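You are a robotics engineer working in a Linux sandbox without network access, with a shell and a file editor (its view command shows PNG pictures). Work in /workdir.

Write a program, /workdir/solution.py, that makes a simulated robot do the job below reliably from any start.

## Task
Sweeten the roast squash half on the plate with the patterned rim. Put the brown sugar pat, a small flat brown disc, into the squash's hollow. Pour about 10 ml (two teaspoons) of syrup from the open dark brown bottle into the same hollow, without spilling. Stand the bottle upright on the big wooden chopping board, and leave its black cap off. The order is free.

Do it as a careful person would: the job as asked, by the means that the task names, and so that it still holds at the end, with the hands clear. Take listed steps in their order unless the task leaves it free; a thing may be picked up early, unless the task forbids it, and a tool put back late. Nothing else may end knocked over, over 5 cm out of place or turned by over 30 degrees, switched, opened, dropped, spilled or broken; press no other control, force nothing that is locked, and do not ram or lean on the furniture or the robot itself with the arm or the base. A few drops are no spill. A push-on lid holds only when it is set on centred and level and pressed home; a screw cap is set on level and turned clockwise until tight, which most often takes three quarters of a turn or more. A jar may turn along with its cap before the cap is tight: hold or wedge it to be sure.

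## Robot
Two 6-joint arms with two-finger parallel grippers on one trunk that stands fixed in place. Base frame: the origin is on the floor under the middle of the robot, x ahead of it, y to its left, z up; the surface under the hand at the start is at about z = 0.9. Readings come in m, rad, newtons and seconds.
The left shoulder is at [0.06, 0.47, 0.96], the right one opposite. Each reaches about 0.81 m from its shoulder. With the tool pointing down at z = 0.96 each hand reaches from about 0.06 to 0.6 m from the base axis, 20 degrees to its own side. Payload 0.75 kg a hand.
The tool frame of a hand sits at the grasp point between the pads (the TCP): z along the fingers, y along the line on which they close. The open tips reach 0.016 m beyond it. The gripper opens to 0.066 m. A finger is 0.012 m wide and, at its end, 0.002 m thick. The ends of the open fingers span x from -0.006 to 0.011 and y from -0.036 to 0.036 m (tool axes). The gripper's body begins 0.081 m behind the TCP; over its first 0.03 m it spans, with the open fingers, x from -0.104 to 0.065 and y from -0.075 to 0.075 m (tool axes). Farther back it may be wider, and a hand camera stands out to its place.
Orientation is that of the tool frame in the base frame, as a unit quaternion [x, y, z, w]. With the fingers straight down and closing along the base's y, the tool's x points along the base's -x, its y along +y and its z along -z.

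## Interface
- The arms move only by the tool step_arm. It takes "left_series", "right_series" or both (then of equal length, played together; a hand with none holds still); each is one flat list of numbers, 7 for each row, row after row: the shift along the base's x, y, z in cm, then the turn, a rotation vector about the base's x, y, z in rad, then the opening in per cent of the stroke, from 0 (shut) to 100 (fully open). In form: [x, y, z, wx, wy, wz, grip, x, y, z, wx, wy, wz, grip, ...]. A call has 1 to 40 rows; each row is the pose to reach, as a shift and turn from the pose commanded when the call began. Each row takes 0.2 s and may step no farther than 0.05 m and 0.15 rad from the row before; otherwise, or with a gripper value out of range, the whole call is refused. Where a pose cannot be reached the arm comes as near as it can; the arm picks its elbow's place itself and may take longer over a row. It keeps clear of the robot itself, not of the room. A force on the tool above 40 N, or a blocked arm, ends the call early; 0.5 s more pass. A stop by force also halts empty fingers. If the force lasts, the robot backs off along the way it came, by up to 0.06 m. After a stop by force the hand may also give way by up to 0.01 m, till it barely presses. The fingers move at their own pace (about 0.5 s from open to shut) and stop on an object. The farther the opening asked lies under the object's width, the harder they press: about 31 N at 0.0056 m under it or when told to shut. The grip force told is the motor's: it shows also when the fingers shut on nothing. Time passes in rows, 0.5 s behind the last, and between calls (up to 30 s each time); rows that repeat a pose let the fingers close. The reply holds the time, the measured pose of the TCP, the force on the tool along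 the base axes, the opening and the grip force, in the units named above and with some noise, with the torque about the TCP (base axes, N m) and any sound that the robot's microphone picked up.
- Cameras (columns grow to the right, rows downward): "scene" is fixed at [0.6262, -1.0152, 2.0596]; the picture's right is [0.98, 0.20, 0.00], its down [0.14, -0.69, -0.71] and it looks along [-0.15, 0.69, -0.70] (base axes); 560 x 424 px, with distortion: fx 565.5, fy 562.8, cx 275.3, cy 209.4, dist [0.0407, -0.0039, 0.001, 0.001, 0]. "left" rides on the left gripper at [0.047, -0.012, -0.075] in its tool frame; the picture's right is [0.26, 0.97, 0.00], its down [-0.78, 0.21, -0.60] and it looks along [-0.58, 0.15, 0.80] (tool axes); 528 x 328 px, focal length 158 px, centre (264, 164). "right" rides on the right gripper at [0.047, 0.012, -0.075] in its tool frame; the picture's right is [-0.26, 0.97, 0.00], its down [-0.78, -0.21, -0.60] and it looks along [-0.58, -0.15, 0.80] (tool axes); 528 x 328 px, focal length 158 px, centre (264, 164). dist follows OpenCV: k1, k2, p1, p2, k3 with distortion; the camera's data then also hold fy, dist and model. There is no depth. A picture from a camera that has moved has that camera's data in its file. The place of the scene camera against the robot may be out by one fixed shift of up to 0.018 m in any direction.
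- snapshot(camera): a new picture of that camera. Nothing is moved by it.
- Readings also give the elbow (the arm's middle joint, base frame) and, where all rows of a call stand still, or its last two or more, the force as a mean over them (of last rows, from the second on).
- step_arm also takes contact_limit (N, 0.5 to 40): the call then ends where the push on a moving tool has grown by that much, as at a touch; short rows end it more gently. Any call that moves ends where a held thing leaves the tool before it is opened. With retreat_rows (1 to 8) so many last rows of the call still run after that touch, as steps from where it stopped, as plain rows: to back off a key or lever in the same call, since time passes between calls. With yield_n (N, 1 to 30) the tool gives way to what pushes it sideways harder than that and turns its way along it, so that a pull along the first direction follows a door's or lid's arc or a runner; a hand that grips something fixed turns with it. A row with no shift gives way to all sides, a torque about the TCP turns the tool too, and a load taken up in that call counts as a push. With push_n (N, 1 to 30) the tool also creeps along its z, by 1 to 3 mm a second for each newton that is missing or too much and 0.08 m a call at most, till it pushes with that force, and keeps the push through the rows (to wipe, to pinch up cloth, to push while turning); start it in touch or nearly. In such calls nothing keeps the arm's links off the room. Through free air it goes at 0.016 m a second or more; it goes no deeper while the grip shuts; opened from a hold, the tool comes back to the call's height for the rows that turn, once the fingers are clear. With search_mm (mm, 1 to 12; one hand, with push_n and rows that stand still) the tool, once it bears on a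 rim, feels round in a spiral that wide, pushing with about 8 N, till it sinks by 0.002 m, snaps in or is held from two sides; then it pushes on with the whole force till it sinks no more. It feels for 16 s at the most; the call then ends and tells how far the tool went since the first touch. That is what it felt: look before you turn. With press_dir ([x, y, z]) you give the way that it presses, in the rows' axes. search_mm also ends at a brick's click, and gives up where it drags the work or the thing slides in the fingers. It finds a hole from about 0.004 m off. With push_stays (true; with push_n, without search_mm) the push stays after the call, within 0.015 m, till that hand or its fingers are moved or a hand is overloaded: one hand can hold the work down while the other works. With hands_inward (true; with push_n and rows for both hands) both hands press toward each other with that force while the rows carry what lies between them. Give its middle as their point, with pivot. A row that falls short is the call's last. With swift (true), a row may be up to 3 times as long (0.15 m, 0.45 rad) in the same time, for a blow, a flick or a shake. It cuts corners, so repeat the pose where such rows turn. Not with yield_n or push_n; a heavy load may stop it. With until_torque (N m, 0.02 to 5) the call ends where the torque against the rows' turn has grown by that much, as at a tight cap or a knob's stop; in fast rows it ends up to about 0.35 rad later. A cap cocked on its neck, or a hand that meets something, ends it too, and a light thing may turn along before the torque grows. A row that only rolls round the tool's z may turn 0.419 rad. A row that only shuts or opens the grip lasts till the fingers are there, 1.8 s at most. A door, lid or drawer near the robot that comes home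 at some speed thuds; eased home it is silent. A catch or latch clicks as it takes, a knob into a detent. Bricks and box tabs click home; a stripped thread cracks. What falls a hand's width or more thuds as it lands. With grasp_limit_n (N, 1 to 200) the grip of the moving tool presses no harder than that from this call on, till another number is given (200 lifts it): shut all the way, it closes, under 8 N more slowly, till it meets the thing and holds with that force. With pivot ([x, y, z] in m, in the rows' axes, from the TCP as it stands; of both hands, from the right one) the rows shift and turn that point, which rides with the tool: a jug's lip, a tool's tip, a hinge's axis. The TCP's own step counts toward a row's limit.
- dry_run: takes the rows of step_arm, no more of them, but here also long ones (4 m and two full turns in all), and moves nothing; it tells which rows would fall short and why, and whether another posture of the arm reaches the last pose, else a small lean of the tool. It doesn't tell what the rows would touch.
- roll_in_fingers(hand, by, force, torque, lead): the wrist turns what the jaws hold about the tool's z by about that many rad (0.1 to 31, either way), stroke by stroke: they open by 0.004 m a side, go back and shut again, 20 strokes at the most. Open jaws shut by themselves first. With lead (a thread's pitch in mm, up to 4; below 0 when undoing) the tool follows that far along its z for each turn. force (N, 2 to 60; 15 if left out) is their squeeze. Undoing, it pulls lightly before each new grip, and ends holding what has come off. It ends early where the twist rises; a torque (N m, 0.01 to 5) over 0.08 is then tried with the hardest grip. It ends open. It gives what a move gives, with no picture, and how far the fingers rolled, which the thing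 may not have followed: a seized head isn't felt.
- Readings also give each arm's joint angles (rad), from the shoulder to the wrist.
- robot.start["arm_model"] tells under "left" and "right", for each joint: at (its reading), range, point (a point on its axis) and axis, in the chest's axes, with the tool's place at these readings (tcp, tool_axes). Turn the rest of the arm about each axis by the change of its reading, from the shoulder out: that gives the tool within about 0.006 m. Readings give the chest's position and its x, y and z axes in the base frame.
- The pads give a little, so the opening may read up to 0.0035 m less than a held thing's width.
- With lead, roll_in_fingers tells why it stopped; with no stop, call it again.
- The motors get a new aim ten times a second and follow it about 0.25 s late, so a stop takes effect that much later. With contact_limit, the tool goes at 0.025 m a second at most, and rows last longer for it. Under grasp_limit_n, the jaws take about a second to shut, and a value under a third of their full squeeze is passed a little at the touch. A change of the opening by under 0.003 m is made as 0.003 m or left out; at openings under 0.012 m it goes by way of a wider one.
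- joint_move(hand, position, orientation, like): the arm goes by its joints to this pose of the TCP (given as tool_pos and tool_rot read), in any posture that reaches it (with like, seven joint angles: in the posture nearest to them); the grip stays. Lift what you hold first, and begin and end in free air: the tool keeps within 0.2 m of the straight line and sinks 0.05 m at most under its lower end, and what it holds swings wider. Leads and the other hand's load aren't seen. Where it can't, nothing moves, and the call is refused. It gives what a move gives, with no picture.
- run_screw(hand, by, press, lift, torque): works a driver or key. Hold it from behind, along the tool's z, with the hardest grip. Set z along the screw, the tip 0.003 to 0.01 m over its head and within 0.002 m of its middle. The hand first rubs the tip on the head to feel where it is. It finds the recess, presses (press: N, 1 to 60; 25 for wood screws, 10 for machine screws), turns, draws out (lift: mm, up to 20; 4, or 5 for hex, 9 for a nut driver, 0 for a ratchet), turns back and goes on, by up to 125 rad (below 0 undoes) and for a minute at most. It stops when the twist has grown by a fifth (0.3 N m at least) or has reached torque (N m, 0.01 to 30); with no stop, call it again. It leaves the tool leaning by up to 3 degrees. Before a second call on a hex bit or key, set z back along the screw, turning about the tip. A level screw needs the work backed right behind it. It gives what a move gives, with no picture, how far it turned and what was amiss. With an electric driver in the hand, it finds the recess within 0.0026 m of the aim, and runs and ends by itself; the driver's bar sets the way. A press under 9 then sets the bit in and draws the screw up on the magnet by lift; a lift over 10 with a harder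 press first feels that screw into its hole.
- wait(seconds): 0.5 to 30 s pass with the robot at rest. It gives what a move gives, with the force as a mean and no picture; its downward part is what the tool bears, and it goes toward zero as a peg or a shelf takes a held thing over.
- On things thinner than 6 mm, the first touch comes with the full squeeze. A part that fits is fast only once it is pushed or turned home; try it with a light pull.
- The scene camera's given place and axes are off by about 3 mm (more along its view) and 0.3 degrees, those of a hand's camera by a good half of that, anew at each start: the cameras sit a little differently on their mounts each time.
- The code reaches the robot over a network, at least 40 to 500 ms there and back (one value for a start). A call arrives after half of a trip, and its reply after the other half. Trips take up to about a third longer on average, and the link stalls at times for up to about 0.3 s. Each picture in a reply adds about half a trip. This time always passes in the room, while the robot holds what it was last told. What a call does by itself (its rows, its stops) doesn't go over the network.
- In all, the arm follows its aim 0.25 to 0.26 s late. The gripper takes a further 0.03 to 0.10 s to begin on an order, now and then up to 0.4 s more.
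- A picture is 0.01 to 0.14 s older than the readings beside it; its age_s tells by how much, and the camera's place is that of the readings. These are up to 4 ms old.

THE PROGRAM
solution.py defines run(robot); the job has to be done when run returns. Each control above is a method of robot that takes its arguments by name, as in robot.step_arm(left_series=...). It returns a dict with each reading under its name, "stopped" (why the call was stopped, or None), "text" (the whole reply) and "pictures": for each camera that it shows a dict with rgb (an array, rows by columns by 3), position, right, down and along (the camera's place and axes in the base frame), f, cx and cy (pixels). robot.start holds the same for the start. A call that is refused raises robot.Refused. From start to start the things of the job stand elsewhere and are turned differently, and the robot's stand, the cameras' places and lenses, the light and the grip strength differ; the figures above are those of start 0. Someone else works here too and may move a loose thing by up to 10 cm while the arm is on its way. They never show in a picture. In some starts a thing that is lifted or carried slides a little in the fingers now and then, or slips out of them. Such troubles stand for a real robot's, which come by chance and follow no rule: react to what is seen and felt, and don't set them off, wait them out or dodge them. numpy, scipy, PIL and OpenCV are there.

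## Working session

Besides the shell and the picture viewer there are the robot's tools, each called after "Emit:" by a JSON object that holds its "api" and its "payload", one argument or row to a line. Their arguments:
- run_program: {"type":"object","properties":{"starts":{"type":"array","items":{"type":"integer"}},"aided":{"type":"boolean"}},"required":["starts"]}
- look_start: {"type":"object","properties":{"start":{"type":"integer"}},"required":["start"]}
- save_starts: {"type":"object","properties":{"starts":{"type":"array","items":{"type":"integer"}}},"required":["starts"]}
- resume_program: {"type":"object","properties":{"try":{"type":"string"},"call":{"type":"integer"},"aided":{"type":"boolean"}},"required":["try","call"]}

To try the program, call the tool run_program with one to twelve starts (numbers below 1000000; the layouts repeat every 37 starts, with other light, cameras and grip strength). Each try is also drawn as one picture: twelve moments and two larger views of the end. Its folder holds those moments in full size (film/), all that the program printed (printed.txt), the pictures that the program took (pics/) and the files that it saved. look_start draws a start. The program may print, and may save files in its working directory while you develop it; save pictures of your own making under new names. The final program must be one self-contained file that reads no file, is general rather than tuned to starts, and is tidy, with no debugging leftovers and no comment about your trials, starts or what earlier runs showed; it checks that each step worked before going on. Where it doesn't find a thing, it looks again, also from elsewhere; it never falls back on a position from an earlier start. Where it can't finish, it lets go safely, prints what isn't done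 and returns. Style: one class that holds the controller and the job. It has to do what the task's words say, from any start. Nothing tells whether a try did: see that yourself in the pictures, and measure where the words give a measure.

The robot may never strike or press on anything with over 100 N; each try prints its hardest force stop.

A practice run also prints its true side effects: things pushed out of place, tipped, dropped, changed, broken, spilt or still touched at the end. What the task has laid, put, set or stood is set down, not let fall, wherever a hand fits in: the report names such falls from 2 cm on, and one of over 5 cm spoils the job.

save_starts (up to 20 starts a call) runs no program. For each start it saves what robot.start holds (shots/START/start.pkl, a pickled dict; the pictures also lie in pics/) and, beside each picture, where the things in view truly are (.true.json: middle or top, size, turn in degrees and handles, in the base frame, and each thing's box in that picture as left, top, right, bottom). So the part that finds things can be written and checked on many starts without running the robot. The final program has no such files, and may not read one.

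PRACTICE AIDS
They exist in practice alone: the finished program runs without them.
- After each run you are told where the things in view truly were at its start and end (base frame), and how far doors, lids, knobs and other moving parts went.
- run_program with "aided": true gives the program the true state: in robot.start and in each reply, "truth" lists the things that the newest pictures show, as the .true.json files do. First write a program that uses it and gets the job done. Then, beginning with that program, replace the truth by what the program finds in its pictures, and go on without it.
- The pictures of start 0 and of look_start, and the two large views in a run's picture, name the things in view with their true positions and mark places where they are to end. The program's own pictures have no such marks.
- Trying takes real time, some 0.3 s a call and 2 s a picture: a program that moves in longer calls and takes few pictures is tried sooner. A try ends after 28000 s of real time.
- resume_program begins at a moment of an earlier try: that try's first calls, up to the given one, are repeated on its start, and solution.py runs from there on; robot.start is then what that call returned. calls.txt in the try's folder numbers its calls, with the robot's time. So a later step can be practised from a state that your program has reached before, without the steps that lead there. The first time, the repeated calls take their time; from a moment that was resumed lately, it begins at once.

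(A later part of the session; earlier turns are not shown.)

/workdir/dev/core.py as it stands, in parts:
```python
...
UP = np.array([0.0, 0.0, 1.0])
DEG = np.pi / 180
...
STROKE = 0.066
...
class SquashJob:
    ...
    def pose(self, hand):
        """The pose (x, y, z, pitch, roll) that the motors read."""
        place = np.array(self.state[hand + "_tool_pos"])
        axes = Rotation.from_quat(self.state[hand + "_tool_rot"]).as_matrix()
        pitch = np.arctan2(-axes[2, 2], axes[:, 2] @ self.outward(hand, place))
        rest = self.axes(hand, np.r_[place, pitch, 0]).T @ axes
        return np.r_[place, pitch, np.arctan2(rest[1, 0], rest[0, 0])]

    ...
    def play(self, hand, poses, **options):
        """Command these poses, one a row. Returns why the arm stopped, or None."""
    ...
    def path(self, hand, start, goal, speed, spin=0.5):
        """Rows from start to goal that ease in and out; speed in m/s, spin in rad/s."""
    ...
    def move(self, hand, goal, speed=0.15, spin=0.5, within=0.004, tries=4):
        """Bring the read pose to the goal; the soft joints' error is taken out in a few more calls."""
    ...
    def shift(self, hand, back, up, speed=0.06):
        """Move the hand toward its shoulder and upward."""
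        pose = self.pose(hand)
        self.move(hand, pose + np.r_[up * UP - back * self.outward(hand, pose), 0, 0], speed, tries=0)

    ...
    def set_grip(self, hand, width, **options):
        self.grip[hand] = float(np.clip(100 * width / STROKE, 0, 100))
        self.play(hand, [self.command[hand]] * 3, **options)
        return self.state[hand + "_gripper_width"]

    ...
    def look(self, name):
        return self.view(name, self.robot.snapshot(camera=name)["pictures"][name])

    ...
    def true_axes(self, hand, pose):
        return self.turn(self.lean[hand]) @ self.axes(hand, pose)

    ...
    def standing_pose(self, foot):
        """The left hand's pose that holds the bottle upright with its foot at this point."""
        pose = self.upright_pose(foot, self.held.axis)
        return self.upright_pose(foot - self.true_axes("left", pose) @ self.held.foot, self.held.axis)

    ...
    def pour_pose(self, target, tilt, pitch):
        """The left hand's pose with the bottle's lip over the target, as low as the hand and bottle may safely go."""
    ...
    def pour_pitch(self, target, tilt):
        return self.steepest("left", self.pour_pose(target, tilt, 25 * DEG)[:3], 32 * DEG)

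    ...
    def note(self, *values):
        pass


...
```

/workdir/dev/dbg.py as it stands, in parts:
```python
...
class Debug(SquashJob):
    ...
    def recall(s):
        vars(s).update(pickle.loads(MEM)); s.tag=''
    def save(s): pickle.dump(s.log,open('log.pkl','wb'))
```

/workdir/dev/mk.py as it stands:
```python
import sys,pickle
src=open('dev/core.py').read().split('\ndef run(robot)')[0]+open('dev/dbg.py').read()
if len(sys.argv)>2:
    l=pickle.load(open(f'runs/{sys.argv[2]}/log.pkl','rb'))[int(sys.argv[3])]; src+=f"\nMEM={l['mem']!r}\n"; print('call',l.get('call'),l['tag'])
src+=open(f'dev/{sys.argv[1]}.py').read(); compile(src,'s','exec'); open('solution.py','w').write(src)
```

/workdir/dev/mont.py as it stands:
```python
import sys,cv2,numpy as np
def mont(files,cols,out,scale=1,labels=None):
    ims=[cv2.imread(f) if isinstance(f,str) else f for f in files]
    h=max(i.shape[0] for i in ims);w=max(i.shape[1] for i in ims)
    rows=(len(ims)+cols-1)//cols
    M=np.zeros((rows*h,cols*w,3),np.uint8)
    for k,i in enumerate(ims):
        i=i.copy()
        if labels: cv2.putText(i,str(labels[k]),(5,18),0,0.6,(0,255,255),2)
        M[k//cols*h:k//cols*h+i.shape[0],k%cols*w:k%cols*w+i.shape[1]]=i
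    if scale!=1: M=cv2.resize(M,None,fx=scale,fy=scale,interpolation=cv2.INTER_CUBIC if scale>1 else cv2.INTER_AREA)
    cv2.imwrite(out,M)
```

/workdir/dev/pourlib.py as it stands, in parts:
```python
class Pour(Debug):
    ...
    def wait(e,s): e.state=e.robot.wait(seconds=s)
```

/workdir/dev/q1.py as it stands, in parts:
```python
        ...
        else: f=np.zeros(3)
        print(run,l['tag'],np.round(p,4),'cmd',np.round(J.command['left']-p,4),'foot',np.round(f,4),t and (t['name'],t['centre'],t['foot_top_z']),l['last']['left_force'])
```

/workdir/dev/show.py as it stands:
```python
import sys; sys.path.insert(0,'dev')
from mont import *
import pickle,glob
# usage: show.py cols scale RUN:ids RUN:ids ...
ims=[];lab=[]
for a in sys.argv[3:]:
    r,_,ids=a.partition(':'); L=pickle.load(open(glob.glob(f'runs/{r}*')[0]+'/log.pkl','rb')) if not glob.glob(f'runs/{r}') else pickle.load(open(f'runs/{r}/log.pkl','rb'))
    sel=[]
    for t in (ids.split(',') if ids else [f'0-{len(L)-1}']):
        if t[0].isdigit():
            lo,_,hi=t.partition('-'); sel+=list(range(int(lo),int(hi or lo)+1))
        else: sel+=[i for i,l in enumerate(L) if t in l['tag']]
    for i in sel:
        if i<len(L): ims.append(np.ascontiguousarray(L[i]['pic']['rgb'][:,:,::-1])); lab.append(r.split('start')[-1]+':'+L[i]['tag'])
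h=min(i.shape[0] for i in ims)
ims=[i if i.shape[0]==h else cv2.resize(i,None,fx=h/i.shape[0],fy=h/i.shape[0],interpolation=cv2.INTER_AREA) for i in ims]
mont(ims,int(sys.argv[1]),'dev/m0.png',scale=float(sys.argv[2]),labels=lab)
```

```bash
cd /workdir; cat runs/016_start0/notes.txt | cut -c1-200; python3 - <<'E'
import json
for t in json.load(open('shots/5/pics/000_scene.true.json'))['things']: print({k:v for k,v in t.items() if k in('name','centre','size','yaw','foot_top_z','handles')})
E
```

```text
[147.6 c2 p-1] step 1.0701 [0.7226 0.4711 1.0312 0.4348 0.0091] [0.713  0.4703 0.9812] [0.978, 1.131] [20.2, 0.2, -2.0]
[148.7 c4 p-1] step 1.0661 [0.7221 0.4709 1.0299 0.4303 0.009 ] [0.7127 0.4701 0.9799] [0.976, 1.13] [16.2, -1.2, -1.2]
[149.8 c6 p-1] step 1.0621 [0.7213 0.4715 1.0267 0.4275 0.0132] [0.712  0.4709 0.9766] [0.973, 1.127] [16.6, -0.3, -1.3]
[150.9 c8 p-1] step 1.0581 [0.7208 0.4713 1.0255 0.4231 0.0114] [0.7117 0.4706 0.9754] [0.971, 1.126] [14.7, -0.6, -1.3]
[152.1 c10 p-1] step 1.0541 [0.7208 0.4713 1.0256 0.4176 0.012 ] [0.712  0.4707 0.9754] [0.971, 1.126] [12.7, -0.2, 0.4]
[153.2 c12 p-1] step 1.0501 [0.7197 0.4715 1.0222 0.4159 0.0115] [0.711  0.4708 0.972 ] [0.967, 1.122] [11.9, -0.5, -0.6]
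[154.3 c14 p-1] step 1.0461 [0.7198 0.4717 1.022  0.4103 0.0127] [0.7114 0.4711 0.9718] [0.967, 1.122] [9.0, -0.3, 0.9]
[155.4 c16 p-1] step 1.0421 [0.7198 0.4716 1.0219 0.4042 0.0104] [0.7117 0.4709 0.9716] [0.967, 1.122] [7.1, -0.5, 2.4]
[156.7 c18 p-1] step 1.0381 [0.7191 0.4722 1.019  0.4015 0.0118] [0.7111 0.4716 0.9687] [0.964, 1.12] [5.4, 0.4, 2.9]
[157.8 c20 p-1] step 1.0341 [0.7188 0.4724 1.0182 0.3987 0.012 ] [0.711  0.4718 0.9679] [0.963, 1.119] [3.4, 0.4, 2.1]
[158.9 c22 p-1] step 1.0301 [0.7186 0.472  1.016  0.3959 0.0117] [0.7109 0.4713 0.9657] [0.961, 1.117] [-0.9, -0.1, 3.4]
[160.0 c24 p-1] step 1.0261 [0.7186 0.4718 1.0116 0.3959 0.0116] [0.7109 0.4711 0.9613] [0.957, 1.112] [-0.9, 1.1, 3.0]
[161.1 c26 p-1] step 1.0221 [0.719  0.4714 1.0078 0.3942 0.0097] [0.7114 0.4707 0.9575] [0.953, 1.109] [2.6, 2.1, 3.5]
[162.2 c28 p-1] step 1.0181 [0.7192 0.4716 1.0045 0.3959 0.0098] [0.7115 0.4709 0.9542] [0.95, 1.105] [2.2, 1.7, 3.3]
[163.4 c30 p-1] step 1.0141 [0.7184 0.4719 0.9998 0.3942 0.0061] [0.7108 0.471  0.9495] [0.945, 1.101] [-0.7, 0.8, 2.9]
[164.5 c32 p-1] step 1.0101 [0.719  0.4712 0.9961 0.3942 0.0074] [0.7114 0.4703 0.9458] [0.941, 1.096] [1.5, 0.9, 4.3]
[165.7 c34 p-1] step 1.0061 [0.7178 0.4702 0.9927 0.3915 0.0057] [0.7103 0.4693 0.9423] [0.937, 1.093] [1.9, -0.1, 4.4]
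[166.9 c36 p-1] step 1.0021 [0.7189 0.4694 0.9929 0.3843 0.0102] [0.7118 0.4687 0.9425] [0.937, 1.093] [0.8, -0.7, 5.7]
[168.0 c38 p-1] step 0.9981 [0.7193 0.4693 0.9926 0.377  0.0101] [0.7126 0.4686 0.9421] [0.937, 1.093] [2.1, -0.4, 7.3]
[169.1 c40 p-1] step 0.9941 [0.7195 0.469  0.9923 0.3682 0.01  ] [0.7132 0.4683 0.9418] [0.937, 1.092] [4.7, -0.1, 7.9]
[170.2 c42 p-1] step 0.9901 [0.7199 0.4689 0.9919 0.361  0.0115] [0.714  0.4683 0.9413] [0.937, 1.091] [4.3, 0.2, 8.7]
[171.3 c44 p-1] step 0.9861 [0.7207 0.4688 0.9913 0.3554 0.0131] [0.7151 0.4682 0.9407] [0.938, 1.09] [6.5, 0.7, 11.0]
[172.4 c46 p-1] step 0.9821 [0.721  0.4686 0.9909 0.3482 0.0153] [0.7157 0.4681 0.9403] [0.938, 1.09] [6.5, 0.5, 12.2]
[173.6 c48 p-1] step 0.9781 [0.7213 0.4681 0.9904 0.3383 0.02  ] [0.7165 0.4679 0.9397] [0.938, 1.089] [3.9, -1.9, 13.3]
[175.3 c50 p-1] open 0.9781 [0.7185 0.4688 0.9707 0.3771 0.0076] [0.7118 0.468  0.9202] [0.938, 1.088] [-3.1, -1.6, 3.5]
{'name': 'brown sugar pat', 'centre': [0.446, -0.347, 0.905], 'size': [0.021, 0.018, 0.009], 'yaw': -149.0, 'foot_top_z': [0.9, 0.909]}
{'name': 'squash', 'size': [0.032, 0.032], 'yaw': -90.0}
{'name': 'maple syrup bottle', 'centre': [0.455, 0.193, 0.975], 'size': [0.056, 0.056, 0.15], 'yaw': 116.0, 'foot_top_z': [0.9, 1.05]}
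{'name': 'roast squash half', 'centre': [0.406, -0.057, 0.927], 'size': [0.105, 0.101, 0.04], 'yaw': -90.0, 'foot_top_z': [0.907, 0.947]}
{'name': 'butcher block board', 'centre': [0.739, 0.483, 0.919], 'size': [0.61, 0.456, 0.038], 'yaw': 91.0, 'foot_top_z': [0.9, 0.938]}
{'name': 'patterned plate', 'centre': [0.41, -0.05, 0.913], 'size': [0.306, 0.306, 0.026], 'yaw': -90.0, 'foot_top_z': [0.9, 0.926]}
{'name': 'syrup bottle cap', 'centre': [0.45, 0.3, 0.909], 'size': [0.034, 0.034, 0.018], 'yaw': -90.0, 'foot_top_z': [0.9, 0.917]}
{'name': 'sign card', 'centre': [0.566, 0.338, 0.938], 'size': [0.26, 0.086, 0.0], 'yaw': 90.0, 'foot_top_z': [0.938, 0.938]}
{'name': 'mug', 'centre': [0.66, -0.11, 0.947], 'size': [0.116, 0.078, 0.095], 'yaw': 110.0, 'foot_top_z': [0.9, 0.995], 'handles': [[0.642, -0.06, 0.955]]}
```

```bash
cd /workdir; cat > dev/x1.py <<'E'
def run(robot):
    e=Debug(robot); e.recall()
    try:
        hand='left'
        def rep(tag):
            r=e.robot.snapshot(camera='left'); t=[x for x in r['truth'] if x['name']=='maple syrup bottle']
            p=e.pose(hand)
            e.note(tag,e.command[hand][2],p,p[:3]+e.true_axes(hand,p)@e.held.foot,t and (t[0]['centre'],t[0]['foot_top_z'],t[0].get('tilt')),e.state['left_force'])
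        place=np.array([0.712,0.47,0.938])
        for rep_ in range(2):
            e.move(hand,e.standing_pose(place+0.02*UP),0.04,within=0.004,tries=4*rep_); rep('moved')
            for i in range(3):
                e.play(hand,[e.command[hand]]*10,push_n=2,press_dir=[0,0,-1]); rep('push'); print(e.state['text'][:400],file=e.notes)
            if rep_==0:
                e.move(hand,e.standing_pose(place+0.05*UP),0.04); rep('up')
        e.set_grip('left',STROKE); rep('open')
        e.shift("left", 0.055, 0.02, 0.04); rep('back')
    finally: e.save()
E
python3 dev/mk.py x1 015_start0 54
```

```text
call 140 54check_bottle
```

Emit:
{"api": "resume_program", "payload": {
  "try": "015_start0",
  "call": 140,
  "aided": true
}}

```text
start 0: the program ran to its end; ended at 176 s after 28 calls; force stops 0; side effects: none; picture: runs/017_start0/film.png
truly, at the start (base frame, m): brown sugar pat middle [0.281, -0.401, 0.905], turned -172.0 degrees; squash top [0.41, -0.1, 0.919], turned -90.0 degrees; maple syrup bottle middle [0.435, 0.129, 0.975], turned -25.0 degrees; roast squash half middle [0.406, -0.107, 0.927], turned -90.0 degrees; butcher block board middle [0.774, 0.433, 0.919], turned -90.0 degrees; patterned plate middle [0.41, -0.1, 0.913], turned -90.0 degrees; syrup bottle cap middle [0.45, 0.25, 0.909], turned -90.0 degrees; steel vanilla cup middle [0.615, 0.182, 0.953], turned -90.0 degrees; mug middle [0.66, -0.16, 0.947], turned 110.0 degrees
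truly, at the end (base frame, m): squash top [0.41, -0.1, 0.919], turned -90.0 degrees; maple syrup bottle middle [0.715, 0.482, 1.013], turned 21.0 degrees; roast squash half middle [0.406, -0.107, 0.927], turned -90.0 degrees; butcher block board middle [0.774, 0.433, 0.919], turned -90.0 degrees; spice grater middle [0.576, 0.525, 0.947], turned -93.0 degrees; cinnamon stick middle [0.603, 0.337, 0.942], turned -148.0 degrees; chrome crank mill middle [0.911, 0.419, 0.995], turned -168.0 degrees; mill crank middle [0.927, 0.45, 1.061], turned to 0.0 degrees (shut 0.0, open 360.0); sign card middle [0.95, 0.575, 0.938], turned -91.0 degrees; steel vanilla cup middle [0.615, 0.182, 0.953], turned -90.0 degrees; steel pepper mill middle [0.971, 0.42, 0.982], turned -90.0 degrees; tasting spoon middle [0.73, 0.178, 0.945], turned 3.0 degrees; pepper mill barrel middle [0.971, 0.42, 1.064], turned -90.0 degrees; syrup bottle cap middle [0.45, 0.25, 0.909], turned -90.0 degrees; pepper mill plunger middle [0.971, 0.42, 1.13], slid to -0.0 (shut 0.0, open 0.016); pastry brush middle [0.66, 0.815, 0.906], turned 5.0 degrees
truly, parts that move: mill crank turns from 0 (shut) to 360 (open) degrees: 0 at the start, 0 to 0 on the way, 0 at the end; pepper mill plunger slides from 0 (shut) to 16 (open) mm: -0 at the start, -0 to -0 on the way, -0 at the end
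```

```bash
cd /workdir; cat runs/017_start0/notes.txt | cut -c1-260
```

```text
[148.0 c2 p-1] moved 1.0502 [0.7194 0.4725 1.0187 0.4086 0.0098] [0.7111 0.4717 0.9685] ([0.708, 0.484, 1.041], [0.964, 1.119], 4) [14.1, -0.2, -1.1]
[150.3 c4 p-1] push 1.0502 [0.7176 0.4715 1.0143 0.3842 0.0108] [0.7105 0.4708 0.9639] ([0.706, 0.482, 1.037], [0.959, 1.115], 5) [2.1, 1.2, 3.5]
t: 150.3
left_tool_pos: [0.7176, 0.4715, 1.0143]
left_tool_rot: [0.004, 0.829, 0.003, 0.559]
left_force: [2.1, 1.2, 3.5]
left_mean force: [6.77, 1.1, 1.23]
left_moment: [-0.11, 0.34, -0.05]
left_gripper_width: 0.051
left_grasp_force: 29.8
left_joint angles: [-0.003, 0.485, 0.0, 1.456, 0.241, 0.014, -0.253]
left_elbow: [0.2529, 0.4711, 1.1979]
left hand out of reach, approached as far as the arm ca
[151.2 c6 p-1] push 1.0502 [0.7177 0.4709 1.0136 0.3843 0.011 ] [0.7106 0.4702 0.9632] ([0.706, 0.482, 1.037], [0.958, 1.115], 5) [-2.9, 1.0, 2.5]
t: 151.2
left_tool_pos: [0.7177, 0.4709, 1.0136]
left_tool_rot: [0.005, 0.829, 0.002, 0.559]
left_force: [-2.9, 1.0, 2.5]
left_moment: [-0.13, 0.38, -0.06]
left_gripper_width: 0.051
left_grasp_force: 29.7
left_joint angles: [-0.002, 0.487, 0.0, 1.456, 0.239, 0.014, -0.251]
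left_elbow: [0.2528, 0.4699, 1.1969]
left hand out of reach, approached as far as the arm can: row 1 (row 1: the arm can't tak
[153.9 c8 p-1] push 1.0502 [0.7176 0.4682 0.9974 0.3787 0.0117] [0.7108 0.4676 0.9469] ([0.705, 0.481, 1.019], [0.941, 1.098], 5) [1.6, -0.7, 4.3]
t: 153.9
left_tool_pos: [0.7176, 0.4682, 0.9974]
left_tool_rot: [0.007, 0.827, 0.001, 0.561]
left_force: [1.6, -0.7, 4.3]
left_mean force: [1.32, 0.58, 3.86]
left_moment: [-0.02, 0.33, 0.06]
left_gripper_width: 0.051
left_grasp_force: 29.5
left_joint angles: [0.002, 0.508, 0.0, 1.48, -0.093, -0.037, 0.079]
left_elbow: [0.2578, 0.4698, 1.193]
right_tool_pos: [0.299, -0.402, 1.1362]
right_tool_rot: 
[159.5 c14 p-1] up 1.1257 [0.7215 0.4702 1.0397 0.4186 0.0145] [0.7127 0.4697 0.9896] ([0.71, 0.482, 1.062], [0.985, 1.14], 3) [25.9, -0.2, -4.1]
[163.2 c18 p-1] moved 1.0683 [0.7195 0.47   1.0101 0.4276 0.0129] [0.7102 0.4694 0.96  ] ([0.708, 0.482, 1.033], [0.956, 1.11], 3) [-19.4, -0.3, -3.6]
[165.9 c20 p-1] push 1.0683 [0.7216 0.4723 0.9967 0.4186 0.0147] [0.7128 0.4718 0.9466] ([0.711, 0.484, 1.02], [0.943, 1.097], 3) [2.3, 0.9, 3.6]
t: 165.9
left_tool_pos: [0.7216, 0.4723, 0.9967]
left_tool_rot: [0.006, 0.839, 0.003, 0.545]
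left_force: [2.3, 0.9, 3.6]
left_mean force: [-2.64, 0.07, 2.44]
left_moment: [0.05, 0.36, -0.08]
left_gripper_width: 0.051
left_grasp_force: 30.0
left_joint angles: [-0.005, 0.522, 0.0, 1.433, 0.15, 0.037, -0.166]
left_elbow: [0.261, 0.4709, 1.19]
right_tool_pos: [0.2989, -0.402, 1.1364]
right_tool_rot: [
[168.6 c22 p-1] push 1.0683 [0.7219 0.4725 0.9911 0.4131 0.0154] [0.7133 0.472  0.9409] ([0.711, 0.483, 1.015], [0.937, 1.092], 4) [-1.8, 0.7, 5.1]
t: 168.6
left_tool_pos: [0.7219, 0.4725, 0.9911]
left_tool_rot: [0.005, 0.837, 0.005, 0.547]
left_force: [-1.8, 0.7, 5.1]
left_mean force: [0.18, 1.31, 4.6]
left_moment: [-0.08, 0.52, -0.05]
left_gripper_width: 0.051
left_grasp_force: 30.2
left_joint angles: [-0.005, 0.529, 0.0, 1.443, 0.195, 0.012, -0.211]
left_elbow: [0.263, 0.4709, 1.1889]
right_tool_pos: [0.2989, -0.402, 1.1364]
right_tool_rot
[171.3 c24 p-1] push 1.0683 [0.722  0.4724 0.991  0.4114 0.017 ] [0.7135 0.472  0.9408] ([0.711, 0.483, 1.014], [0.937, 1.092], 3) [-3.5, 1.1, 4.7]
t: 171.3
left_tool_pos: [0.722, 0.4724, 0.991]
left_tool_rot: [0.006, 0.837, 0.005, 0.548]
left_force: [-3.5, 1.1, 4.7]
left_mean force: [-2.16, 0.97, 4.88]
left_moment: [-0.07, 0.54, -0.03]
left_gripper_width: 0.051
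left_grasp_force: 30.2
left_joint angles: [-0.003, 0.529, 0.0, 1.445, 0.195, 0.009, -0.211]
left_elbow: [0.263, 0.4709, 1.1889]
right_tool_pos: [0.2989, -0.402, 1.1364]
right_tool_rot
[173.1 c26 p-1] open 1.0683 [0.7217 0.4717 0.9909 0.4086 0.0121] [0.7134 0.4711 0.9407] ([0.715, 0.482, 1.013], [0.938, 1.088], 0) [3.1, 2.8, 4.2]
[175.8 c28 p-1] back 1.0883 [0.67   0.4693 0.9886 0.4447 0.0118] [0.6599 0.4687 0.9387] ([0.715, 0.482, 1.013], [0.938, 1.088], 0) [18.7, -0.8, -3.1]
```

```bash
cd /workdir; cat dev/zoom.py; cat dev/pool2.py | head -60; python3 dev/zoom.py runs/015_start0 15,16,17,18,19,53,54,55 160,0,240,200,2,4 0.5
```

```text
import sys; sys.path.insert(0,'dev')
from mont import *
import pickle
L=pickle.load(open(sys.argv[1]+'/log.pkl','rb'))
ids=[int(i) for i in sys.argv[2].split(',')]; x,y,w,h,k,cols=[float(v) for v in sys.argv[3].split(',')]; x,y,w,h=map(int,(x,y,w,h)); g=float(sys.argv[4]) if len(sys.argv)>4 else 0.7
mont([cv2.resize((255*(L[i]['pic']['rgb'][y:y+h,x:x+w,::-1]/255.)**g).astype(np.uint8),None,fx=k,fy=k,interpolation=cv2.INTER_CUBIC) for i in ids],int(cols),'dev/m0.png',labels=[L[i]['tag'] for i in ids])
from off import *
from scipy.optimize import least_squares
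J,s,T=job(0)
def views(run,ids):
    L=pickle.load(open(f'runs/{run}_start0/log.pkl','rb')); V=[]
    for i in ids:
        J.lean['right']=np.zeros(3)
        v=logview(J,L[i]); p=J.find_plate(v,np.array([0.41,-0.1,0.9]),0.03)
        if p is None: print('no plate',i); continue
        v.eye=v.eye-p; v.tcp=v.tcp-p; V.append(v); print(run,i,(p*1e3).round(1),np.degrees(J.lean['right']).round(2),(v.eye*1e3).round(0))
    return V
ims=[]
for run,x0 in(('007',[0,0,0.026,0.028]),('008',[0.002,0,0.02,0.0225])):
    V=views(run,[0,1,2,3,4,5,6]); x=np.array(x0,float)
    for reach in(5,3,2,2):
        E=[]
        for v in V:
            c=J.blur(v.rgb,0.5); F=(c[...,1]-c[...,2])*3
            o=J.circle_outline(v.eye,x[:3],UP,x[3],60,1); E.append(J.nearest_edges(v,F,o,reach))
        def res(x):
            return np.concatenate([((J.project(v,J.circle_outline(v.eye,x[:3],UP,x[3],60,1)[0])-e[0])*e[1]).sum(1)*e[3] for v,e in zip(V,E)])
        x=least_squares(res,x,loss='cauchy',f_scale=0.7,x_scale=0.001).x
    print(run,(x*1e3).round(2),np.std(res(x)))
    for v,e in zip(V,E):
        uv=J.project(v,J.circle_outline(v.eye,x[:3],UP,x[3],60,1)[0])
        ims.append(crop(draw((255*(v.rgb/255)**0.7).astype(np.uint8),[(uv,(0,255,0)),(e[0][e[3]],(0,0,255))],4),uv,4,190))
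mont(ims,4,'dev/m0.png')
```

View /workdir/dev/m0.png

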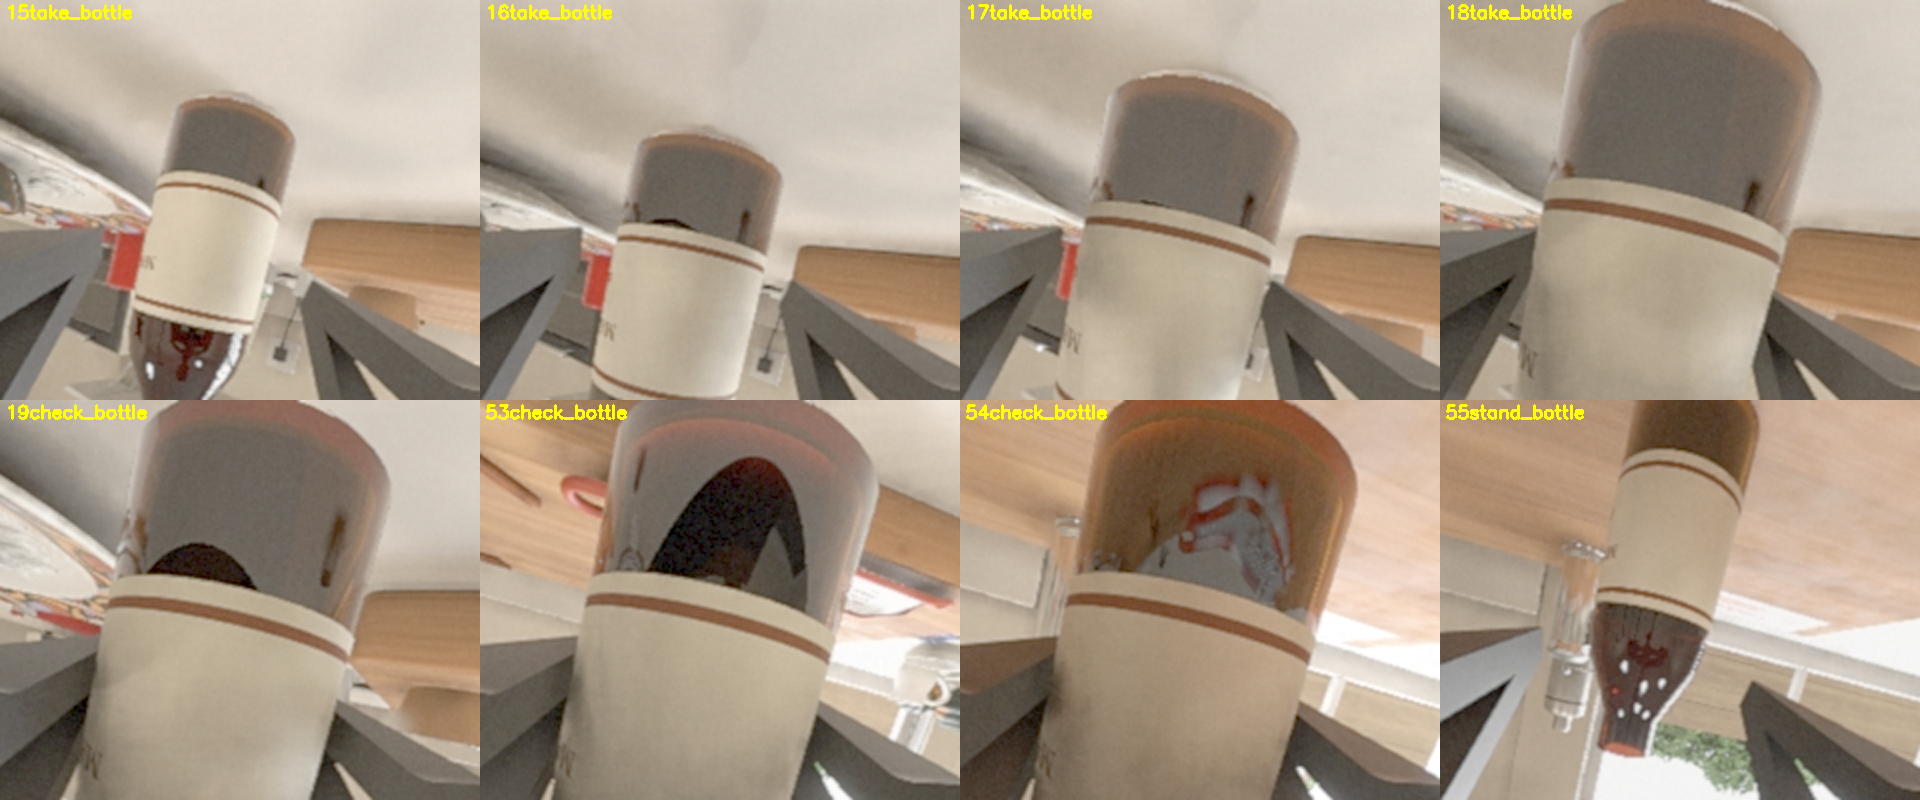

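```bash
cd /workdir; cat > dev/x2.py <<'E'
def run(robot):
    e=Debug(robot); e.recall()
    try:
        target=e.hollow+[-0.0025,-0.0087,-0.0009]; tilt=66*DEG
        pitch=e.pour_pitch(target,88*DEG)
        e.play('left',e.path('left',e.command['left'],e.command['left']+[0.0,0.075,0,0,0],0.05))
        def lean_to(goal, rows):
            step = e.pour_pose(target, goal, pitch) - e.pour_pose(target, tilt, pitch)
            return e.play("left", [e.command["left"] + step * (row + 1) / rows for row in range(rows)])
        while tilt<90.1*DEG:
            step=DEG*np.interp(tilt/DEG,(74,82),(2,0.5)); lean_to(tilt+step,1); tilt+=step
            e.look('right'); e.note('t',tilt/DEG,e.pose('left'))
        lean_to(tilt-12*DEG,3); e.robot.wait(seconds=2); e.look('right'); e.look('scene')
    finally: e.save()
E
python3 dev/mk.py x2 015_start0 23
```

```text
call 68 23pour
```

Emit:
{"api": "resume_program", "payload": {
  "try": "015_start0",
  "call": 68
}}

```text
start 0: the program ran to its end; ended at 121 s after 59 calls; force stops 0; side effects: syrup bottle tipped; syrup bottle is still touched; picture: runs/018_start0/film.png
truly, at the start (base frame, m): brown sugar pat middle [0.281, -0.401, 0.905], turned -172.0 degrees; squash top [0.41, -0.1, 0.919], turned -90.0 degrees; maple syrup bottle middle [0.435, 0.129, 0.975], turned -25.0 degrees; roast squash half middle [0.406, -0.107, 0.927], turned -90.0 degrees; butcher block board middle [0.774, 0.433, 0.919], turned -90.0 degrees; patterned plate middle [0.41, -0.1, 0.913], turned -90.0 degrees; syrup bottle cap middle [0.45, 0.25, 0.909], turned -90.0 degrees; steel vanilla cup middle [0.615, 0.182, 0.953], turned -90.0 degrees; mug middle [0.66, -0.16, 0.947], turned 110.0 degrees
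truly, at the end (base frame, m): brown sugar pat middle [0.411, -0.099, 0.923], turned -144.0 degrees; squash top [0.41, -0.1, 0.919], turned -90.0 degrees; maple syrup bottle middle [0.487, -0.004, 0.989], turned -74.0 degrees; roast squash half middle [0.406, -0.107, 0.927], turned -90.0 degrees; butcher block board middle [0.774, 0.433, 0.919], turned -90.0 degrees; patterned plate middle [0.41, -0.1, 0.913], turned -90.0 degrees; steel vanilla cup middle [0.615, 0.182, 0.953], turned -90.0 degrees; mug middle [0.66, -0.16, 0.947], turned 110.0 degrees; syrup bottle cap middle [0.45, 0.25, 0.909], turned -90.0 degrees; tasting spoon middle [0.73, 0.178, 0.945], turned 3.0 degrees; steel peppercorn cup middle [0.805, 0.06, 0.923], turned -90.0 degrees; tongs middle [0.686, -0.27, 0.915], turned 0.0 degrees; dial middle [0.825, -0.045, 0.948], turned to 0.0 degrees (shut 0.0, open 355.0); kitchen timer middle [0.825, -0.045, 0.917], turned -90.0 degrees; cinnamon stick middle [0.603, 0.337, 0.942], turned -148.0 degrees; whole nutmeg middle [0.843, 0.175, 0.949], turned -82.0 degrees
truly, parts that move: top baking cabinet drawer slides from 0 (shut) to 475 (open) mm: 0 at the start, 0 to 0 on the way, 0 at the end; second baking cabinet drawer slides from 0 (shut) to 475 (open) mm: 0 at the start, 0 to 0 on the way, 0 at the end; dial turns from 0 (shut) to 355 (open) degrees: 0 at the start, 0 to 0 on the way, 0 at the end; kitchen scale tare button slides from 0 (shut) to 2 (open) mm: -0 at the start, -0 to -0 on the way, -0 at the end
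```

```bash
cd /workdir; cut -c1-120 runs/018_start0/notes.txt | tail -12; python3 dev/show.py 3 1 018_start0:0,20,23,25,27,28,29
```

```text
[106.2 c33 p15] t 84.6733 [ 0.5059 -0.0163  0.9979  0.563   1.7991]
[107.1 c35 p16] t 85.1733 [ 0.506  -0.0165  0.998   0.561   1.8097]
[108.0 c37 p17] t 85.6733 [ 0.506  -0.0174  0.9979  0.56    1.8195]
[109.2 c39 p18] t 86.1733 [ 0.506  -0.0187  0.999   0.5611  1.8375]
[110.1 c41 p19] t 86.6733 [ 0.5058 -0.0194  0.998   0.5605  1.8498]
[111.0 c43 p20] t 87.1733 [ 0.5061 -0.0197  0.9973  0.5614  1.8643]
[112.0 c45 p21] t 87.6733 [ 0.506  -0.0207  0.9983  0.5588  1.8722]
[112.9 c47 p22] t 88.1733 [ 0.506  -0.0209  0.9984  0.5586  1.8815]
[113.8 c49 p23] t 88.6733 [ 0.5062 -0.022   0.9973  0.5596  1.8955]
[114.8 c51 p24] t 89.1733 [ 0.5062 -0.0223  0.9973  0.5593  1.9064]
[115.7 c53 p25] t 89.6733 [ 0.5062 -0.0235  0.9977  0.5567  1.9143]
[116.7 c55 p26] t 90.1733 [ 0.506  -0.0246  0.9976  0.5591  1.9351]
```

View /workdir/dev/m0.png

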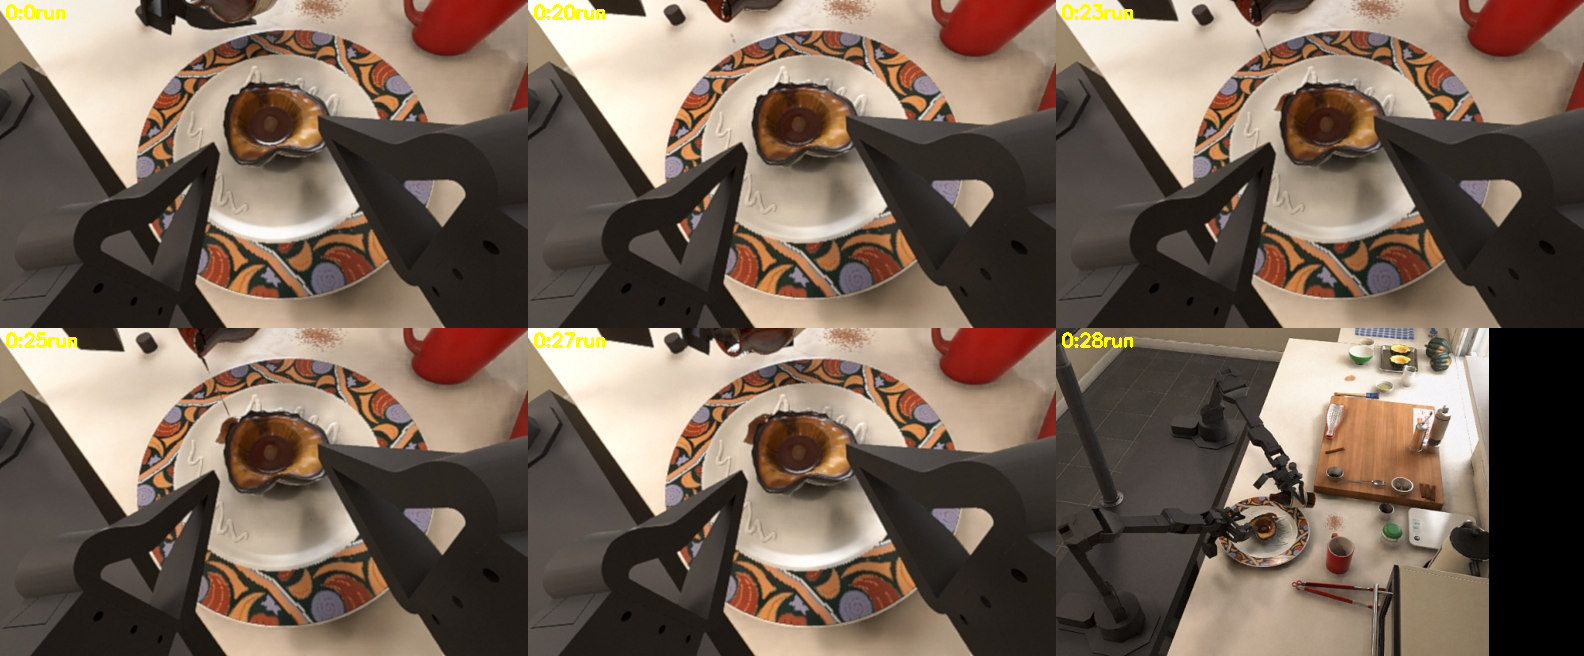

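```bash
cd /workdir; sed -i 's/\[0.0,0.075,0,0,0\]/[0.0,0.2,0,0,0]/; s/target=e.hollow+\[-0.0025,-0.0087,-0.0009\]/target=e.hollow+[-0.0025,-0.0087+0.2,-0.0009]/' dev/x2.py; python3 dev/mk.py x2 015_start0 23
```

```text
call 68 23pour
```

Emit:
{"api": "resume_program", "payload": {
  "try": "015_start0",
  "call": 68
}}

```text
start 0: the program ran to its end; ended at 124 s after 59 calls; force stops 0; side effects: syrup bottle tipped; spilled 13 ml or g; syrup bottle is still touched; something was spilt; picture: runs/019_start0/film.png
truly, at the start (base frame, m): brown sugar pat middle [0.281, -0.401, 0.905], turned -172.0 degrees; squash top [0.41, -0.1, 0.919], turned -90.0 degrees; maple syrup bottle middle [0.435, 0.129, 0.975], turned -25.0 degrees; roast squash half middle [0.406, -0.107, 0.927], turned -90.0 degrees; butcher block board middle [0.774, 0.433, 0.919], turned -90.0 degrees; patterned plate middle [0.41, -0.1, 0.913], turned -90.0 degrees; syrup bottle cap middle [0.45, 0.25, 0.909], turned -90.0 degrees; steel vanilla cup middle [0.615, 0.182, 0.953], turned -90.0 degrees; mug middle [0.66, -0.16, 0.947], turned 110.0 degrees
truly, at the end (base frame, m): brown sugar pat middle [0.411, -0.099, 0.923], turned -144.0 degrees; squash top [0.41, -0.1, 0.919], turned -90.0 degrees; maple syrup bottle middle [0.489, 0.12, 0.996], turned -64.0 degrees; roast squash half middle [0.406, -0.107, 0.927], turned -90.0 degrees; butcher block board middle [0.774, 0.433, 0.919], turned -90.0 degrees; patterned plate middle [0.41, -0.1, 0.913], turned -90.0 degrees; steel vanilla cup middle [0.615, 0.182, 0.953], turned -90.0 degrees; syrup bottle cap middle [0.45, 0.25, 0.909], turned -90.0 degrees; cinnamon stick middle [0.603, 0.337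, 0.942], turned -148.0 degrees; tasting spoon middle [0.73, 0.178, 0.945], turned 3.0 degrees; mug middle [0.66, -0.16, 0.947], turned 110.0 degrees; steel peppercorn cup middle [0.805, 0.06, 0.923], turned -90.0 degrees; whole nutmeg middle [0.843, 0.175, 0.949], turned -82.0 degrees; tongs middle [0.686, -0.27, 0.915], turned 0.0 degrees; nutmeg dish middle [0.855, 0.175, 0.949], turned -90.0 degrees; dial middle [0.825, -0.045, 0.948], turned to 0.0 degrees (shut 0.0, open 355.0)
truly, parts that move: dial turns from 0 (shut) to 355 (open) degrees: 0 at the start, 0 to 0 on the way, 0 at the end; kitchen scale tare button slides from 0 (shut) to 2 (open) mm: -0 at the start, -0 to -0 on the way, -0 at the end
```

```bash
cd /workdir; cat > dev/x2.py <<'E'
def run(robot):
    e=Debug(robot); e.recall()
    try:
        target=e.hollow+[0,0.2,0.02]
        pitch=e.pour_pitch(target,88*DEG)
        e.move('left',e.pour_pose(target,70*DEG,pitch),0.05,tries=1)
        for t in (90,105,120):
            e.move('left',e.pour_pose(target,t*DEG,pitch),0.05,0.2,tries=0); e.robot.wait(seconds=4)
        e.robot.wait(seconds=15); e.note('end',e.pose('left')); e.look('scene')
    finally: e.save()
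E
python3 dev/mk.py x2 015_start0 23
```

```text
call 68 23pour
```

Emit:
{"api": "resume_program", "payload": {
  "try": "015_start0",
  "call": 68
}}

```text
start 0: the program ran to its end; ended at 138 s after 10 calls; force stops 0; side effects: syrup bottle tipped; spilled 97 ml or g; syrup bottle is still touched; something was spilt; picture: runs/020_start0/film.png
truly, at the start (base frame, m): brown sugar pat middle [0.281, -0.401, 0.905], turned -172.0 degrees; squash top [0.41, -0.1, 0.919], turned -90.0 degrees; maple syrup bottle middle [0.435, 0.129, 0.975], turned -25.0 degrees; roast squash half middle [0.406, -0.107, 0.927], turned -90.0 degrees; butcher block board middle [0.774, 0.433, 0.919], turned -90.0 degrees; patterned plate middle [0.41, -0.1, 0.913], turned -90.0 degrees; syrup bottle cap middle [0.45, 0.25, 0.909], turned -90.0 degrees; steel vanilla cup middle [0.615, 0.182, 0.953], turned -90.0 degrees; mug middle [0.66, -0.16, 0.947], turned 110.0 degrees
truly, at the end (base frame, m): brown sugar pat middle [0.411, -0.099, 0.923], turned -144.0 degrees; squash top [0.41, -0.1, 0.919], turned -90.0 degrees; maple syrup bottle middle [0.466, 0.076, 1.053], turned -77.0 degrees; roast squash half middle [0.406, -0.107, 0.927], turned -90.0 degrees; butcher block board middle [0.774, 0.433, 0.919], turned -90.0 degrees; patterned plate middle [0.41, -0.1, 0.913], turned -90.0 degrees; steel vanilla cup middle [0.615, 0.182, 0.953], turned -90.0 degrees; syrup bottle cap middle [0.45, 0.25, 0.909], turned -90.0 degrees; mug middle [0.66, -0.16, 0.947], turned 110.0 degrees; tasting spoon middle [0.73, 0.178, 0.945], turned 3.0 degrees; cinnamon stick middle [0.603, 0.337, 0.942], turned -148.0 degrees; tongs middle [0.686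, -0.27, 0.915], turned 0.0 degrees; steel peppercorn cup middle [0.805, 0.06, 0.923], turned -90.0 degrees; dial middle [0.825, -0.045, 0.948], turned to 0.0 degrees (shut 0.0, open 355.0); kitchen timer middle [0.825, -0.045, 0.917], turned -90.0 degrees; whole nutmeg middle [0.843, 0.175, 0.949], turned -82.0 degrees
truly, parts that move: dial turns from 0 (shut) to 355 (open) degrees: 0 at the start, 0 to 0 on the way, 0 at the end; kitchen scale tare button slides from 0 (shut) to 2 (open) mm: -0 at the start, -0 to -0 on the way, -0 at the end
```

```bash
cd /workdir; python3 dev/mk.py x2 015_start0 51
```

```text
call 125 51add_syrup
```

Emit:
{"api": "resume_program", "payload": {
  "try": "015_start0",
  "call": 125
}}

```text
start 0: the program ran to its end; ended at 170 s after 10 calls; force stops 0; side effects: syrup bottle tipped; spilled 63 ml or g; syrup bottle is still touched; something was spilt; picture: runs/021_start0/film.png
truly, at the start (base frame, m): brown sugar pat middle [0.281, -0.401, 0.905], turned -172.0 degrees; squash top [0.41, -0.1, 0.919], turned -90.0 degrees; maple syrup bottle middle [0.435, 0.129, 0.975], turned -25.0 degrees; roast squash half middle [0.406, -0.107, 0.927], turned -90.0 degrees; butcher block board middle [0.774, 0.433, 0.919], turned -90.0 degrees; patterned plate middle [0.41, -0.1, 0.913], turned -90.0 degrees; syrup bottle cap middle [0.45, 0.25, 0.909], turned -90.0 degrees; steel vanilla cup middle [0.615, 0.182, 0.953], turned -90.0 degrees; mug middle [0.66, -0.16, 0.947], turned 110.0 degrees
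truly, at the end (base frame, m): brown sugar pat middle [0.411, -0.099, 0.923], turned -144.0 degrees; squash top [0.41, -0.1, 0.919], turned -90.0 degrees; maple syrup bottle middle [0.465, 0.079, 1.053], turned -80.0 degrees; roast squash half middle [0.406, -0.107, 0.927], turned -90.0 degrees; butcher block board middle [0.774, 0.433, 0.919], turned -90.0 degrees; patterned plate middle [0.41, -0.1, 0.913], turned -90.0 degrees; steel vanilla cup middle [0.615, 0.182, 0.953], turned -90.0 degrees; syrup bottle cap middle [0.45, 0.25, 0.909], turned -90.0 degrees; mug middle [0.66, -0.16, 0.947], turned 110.0 degrees; tasting spoon middle [0.73, 0.178, 0.945], turned 3.0 degrees; cinnamon stick middle [0.603, 0.337, 0.942], turned -148.0 degrees; tongs middle [0.686, -0.27, 0.915], turned 0.0 degrees; steel peppercorn cup middle [0.805, 0.06, 0.923], turned -90.0 degrees; dial middle [0.825, -0.045, 0.948], turned to 0.0 degrees (shut 0.0, open 355.0); kitchen timer middle [0.825, -0.045, 0.917], turned -90.0 degrees; whole nutmeg middle [0.843, 0.175, 0.949], turned -82.0 degrees
truly, parts that move: dial turns from 0 (shut) to 355 (open) degrees: 0 at the start, 0 to 0 on the way, 0 at the end; kitchen scale tare button slides from 0 (shut) to 2 (open) mm: -0 at the start, -0 to -0 on the way, -0 at the end; kettle switch turns from 0 (shut) to 14 (open) degrees: 0 at the start, 0 to 0 on the way, 0 at the end
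```

```bash
cd /workdir; ls runs/020_start0/film runs/021_start0/film; python3 - <<'E'
import sys; sys.path.insert(0,'dev')
from mont import *
import glob,pickle
ims=[]
for r in('019','020','021'):
    L=pickle.load(open(f'runs/{r}_start0/log.pkl','rb')); im=L[-1]['pic']['rgb'][:,:,::-1]
    ims.append(cv2.resize(np.ascontiguousarray(im[130:330,190:390]),None,fx=3,fy=3,interpolation=cv2.INTER_CUBIC))
mont(ims,3,'dev/m0.png')
E
```

```text
runs/020_start0/film:
00_88s.png
01_95s.png
02_95s.png
03_104s.png
04_112s.png
05_112s.png
06_123s.png
07_123s.png
08_138s.png
09_138s.png
10_138s.png
11_138s.png

runs/021_start0/film:
00_88s.png
01_94s.png
02_99s.png
03_105s.png
04_110s.png
05_117s.png
06_135s.png
07_144s.png
08_154s.png
09_169s.png
10_169s.png
11_170s.png
```

View /workdir/dev/m0.png

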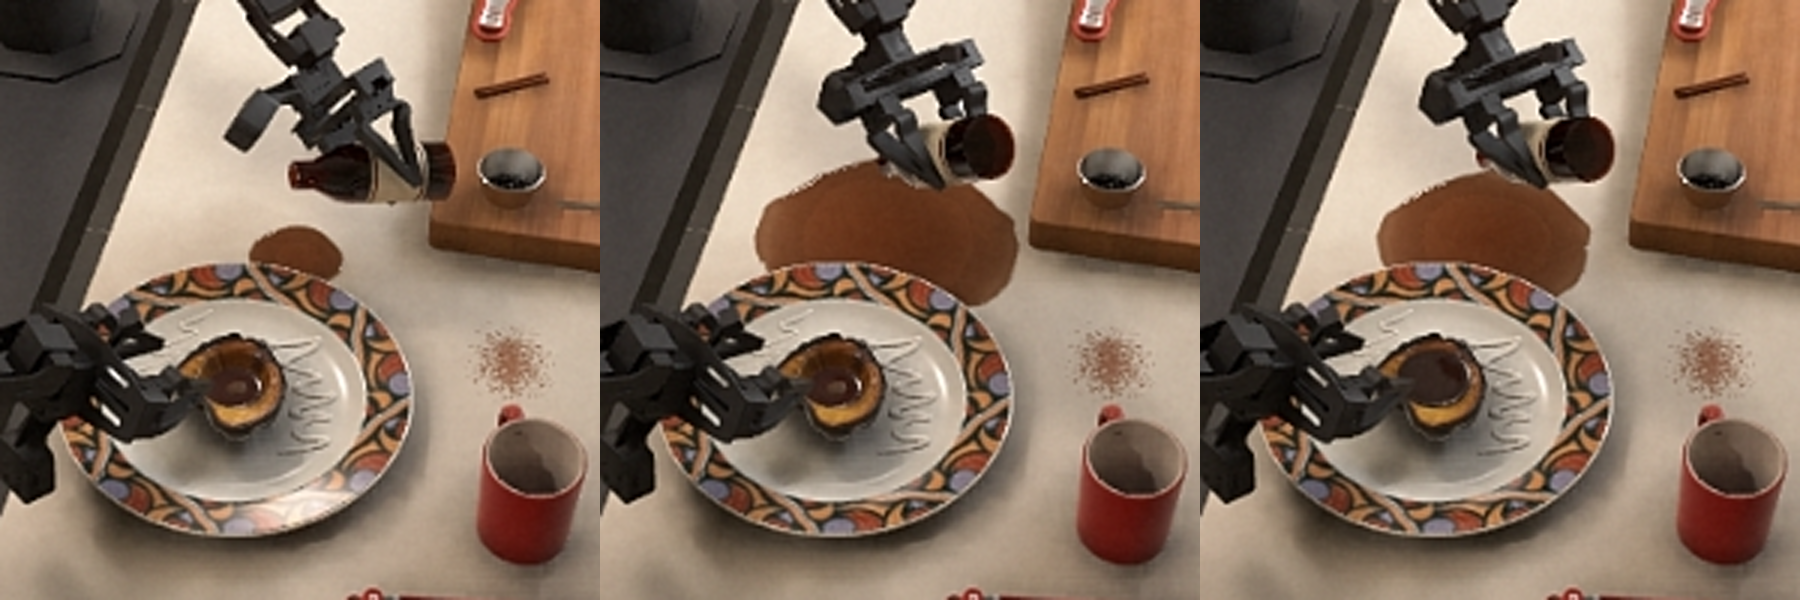

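```bash
cd /workdir; python3 - <<'E'
import sys; sys.path.insert(0,'dev')
from mont import *
import glob,pickle
ims=[]
L=pickle.load(open(f'runs/015_start0/log.pkl','rb'))
im=L[52]['pic']['rgb'][:,:,::-1]; ims.append(cv2.resize(np.ascontiguousarray(im[210:310,220:320]),None,fx=4.5,fy=4.5,interpolation=cv2.INTER_CUBIC))
im=pickle.load(open(f'runs/021_start0/log.pkl','rb'))[-1]['pic']['rgb'][:,:,::-1]; ims.append(cv2.resize(np.ascontiguousarray(im[210:310,220:320]),None,fx=4.5,fy=4.5,interpolation=cv2.INTER_CUBIC))
for i in(23,44,47,49,50,51):
    im=L[i]['pic']['rgb'][:,:,::-1]; ims.append(cv2.resize(np.ascontiguousarray(im[40:190,195:345]),None,fx=3,fy=3,interpolation=cv2.INTER_CUBIC))
mont(ims,4,'dev/m0.png')
E
sed -n 108,128p runs/015_start0/calls.txt | tr '\n' ';'; cat runs/021_start0/calls.txt | sed -n '108,140p' | tr '\n' ';'
```

```text
108 107.5 s snapshot;109 108.4 s step_arm;110 108.5 s snapshot;111 109.4 s step_arm;112 109.5 s snapshot;113 110.4 s step_arm;114 110.5 s snapshot;115 111.4 s step_arm;116 111.5 s snapshot;117 112.4 s step_arm;118 112.5 s snapshot;119 113.4 s step_arm;120 113.5 s snapshot;121 114.5 s step_arm;122 114.5 s snapshot;123 115.8 s step_arm;124 117.9 s wait;125 118.0 s snapshot;126 119.5 s step_arm;127 120.3 s step_arm;128 123.7 s step_arm;108 107.9 s snapshot;109 109.0 s step_arm;110 109.1 s snapshot;111 110.1 s step_arm;112 110.2 s snapshot;113 111.1 s step_arm;114 111.2 s snapshot;115 112.1 s step_arm;116 112.2 s snapshot;117 113.1 s step_arm;118 113.2 s snapshot;119 114.1 s step_arm;120 114.2 s snapshot;121 115.0 s step_arm;122 115.1 s snapshot;123 116.6 s step_arm;124 118.7 s wait;125 118.8 s snapshot;126 126.1 s step_arm;127 126.9 s step_arm;128 130.7 s step_arm;129 135.2 s wait;130 139.0 s step_arm;131 143.6 s wait;132 149.2 s step_arm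;133 153.8 s wait;134 169.4 s wait;135 169.5 s snapshot;
```

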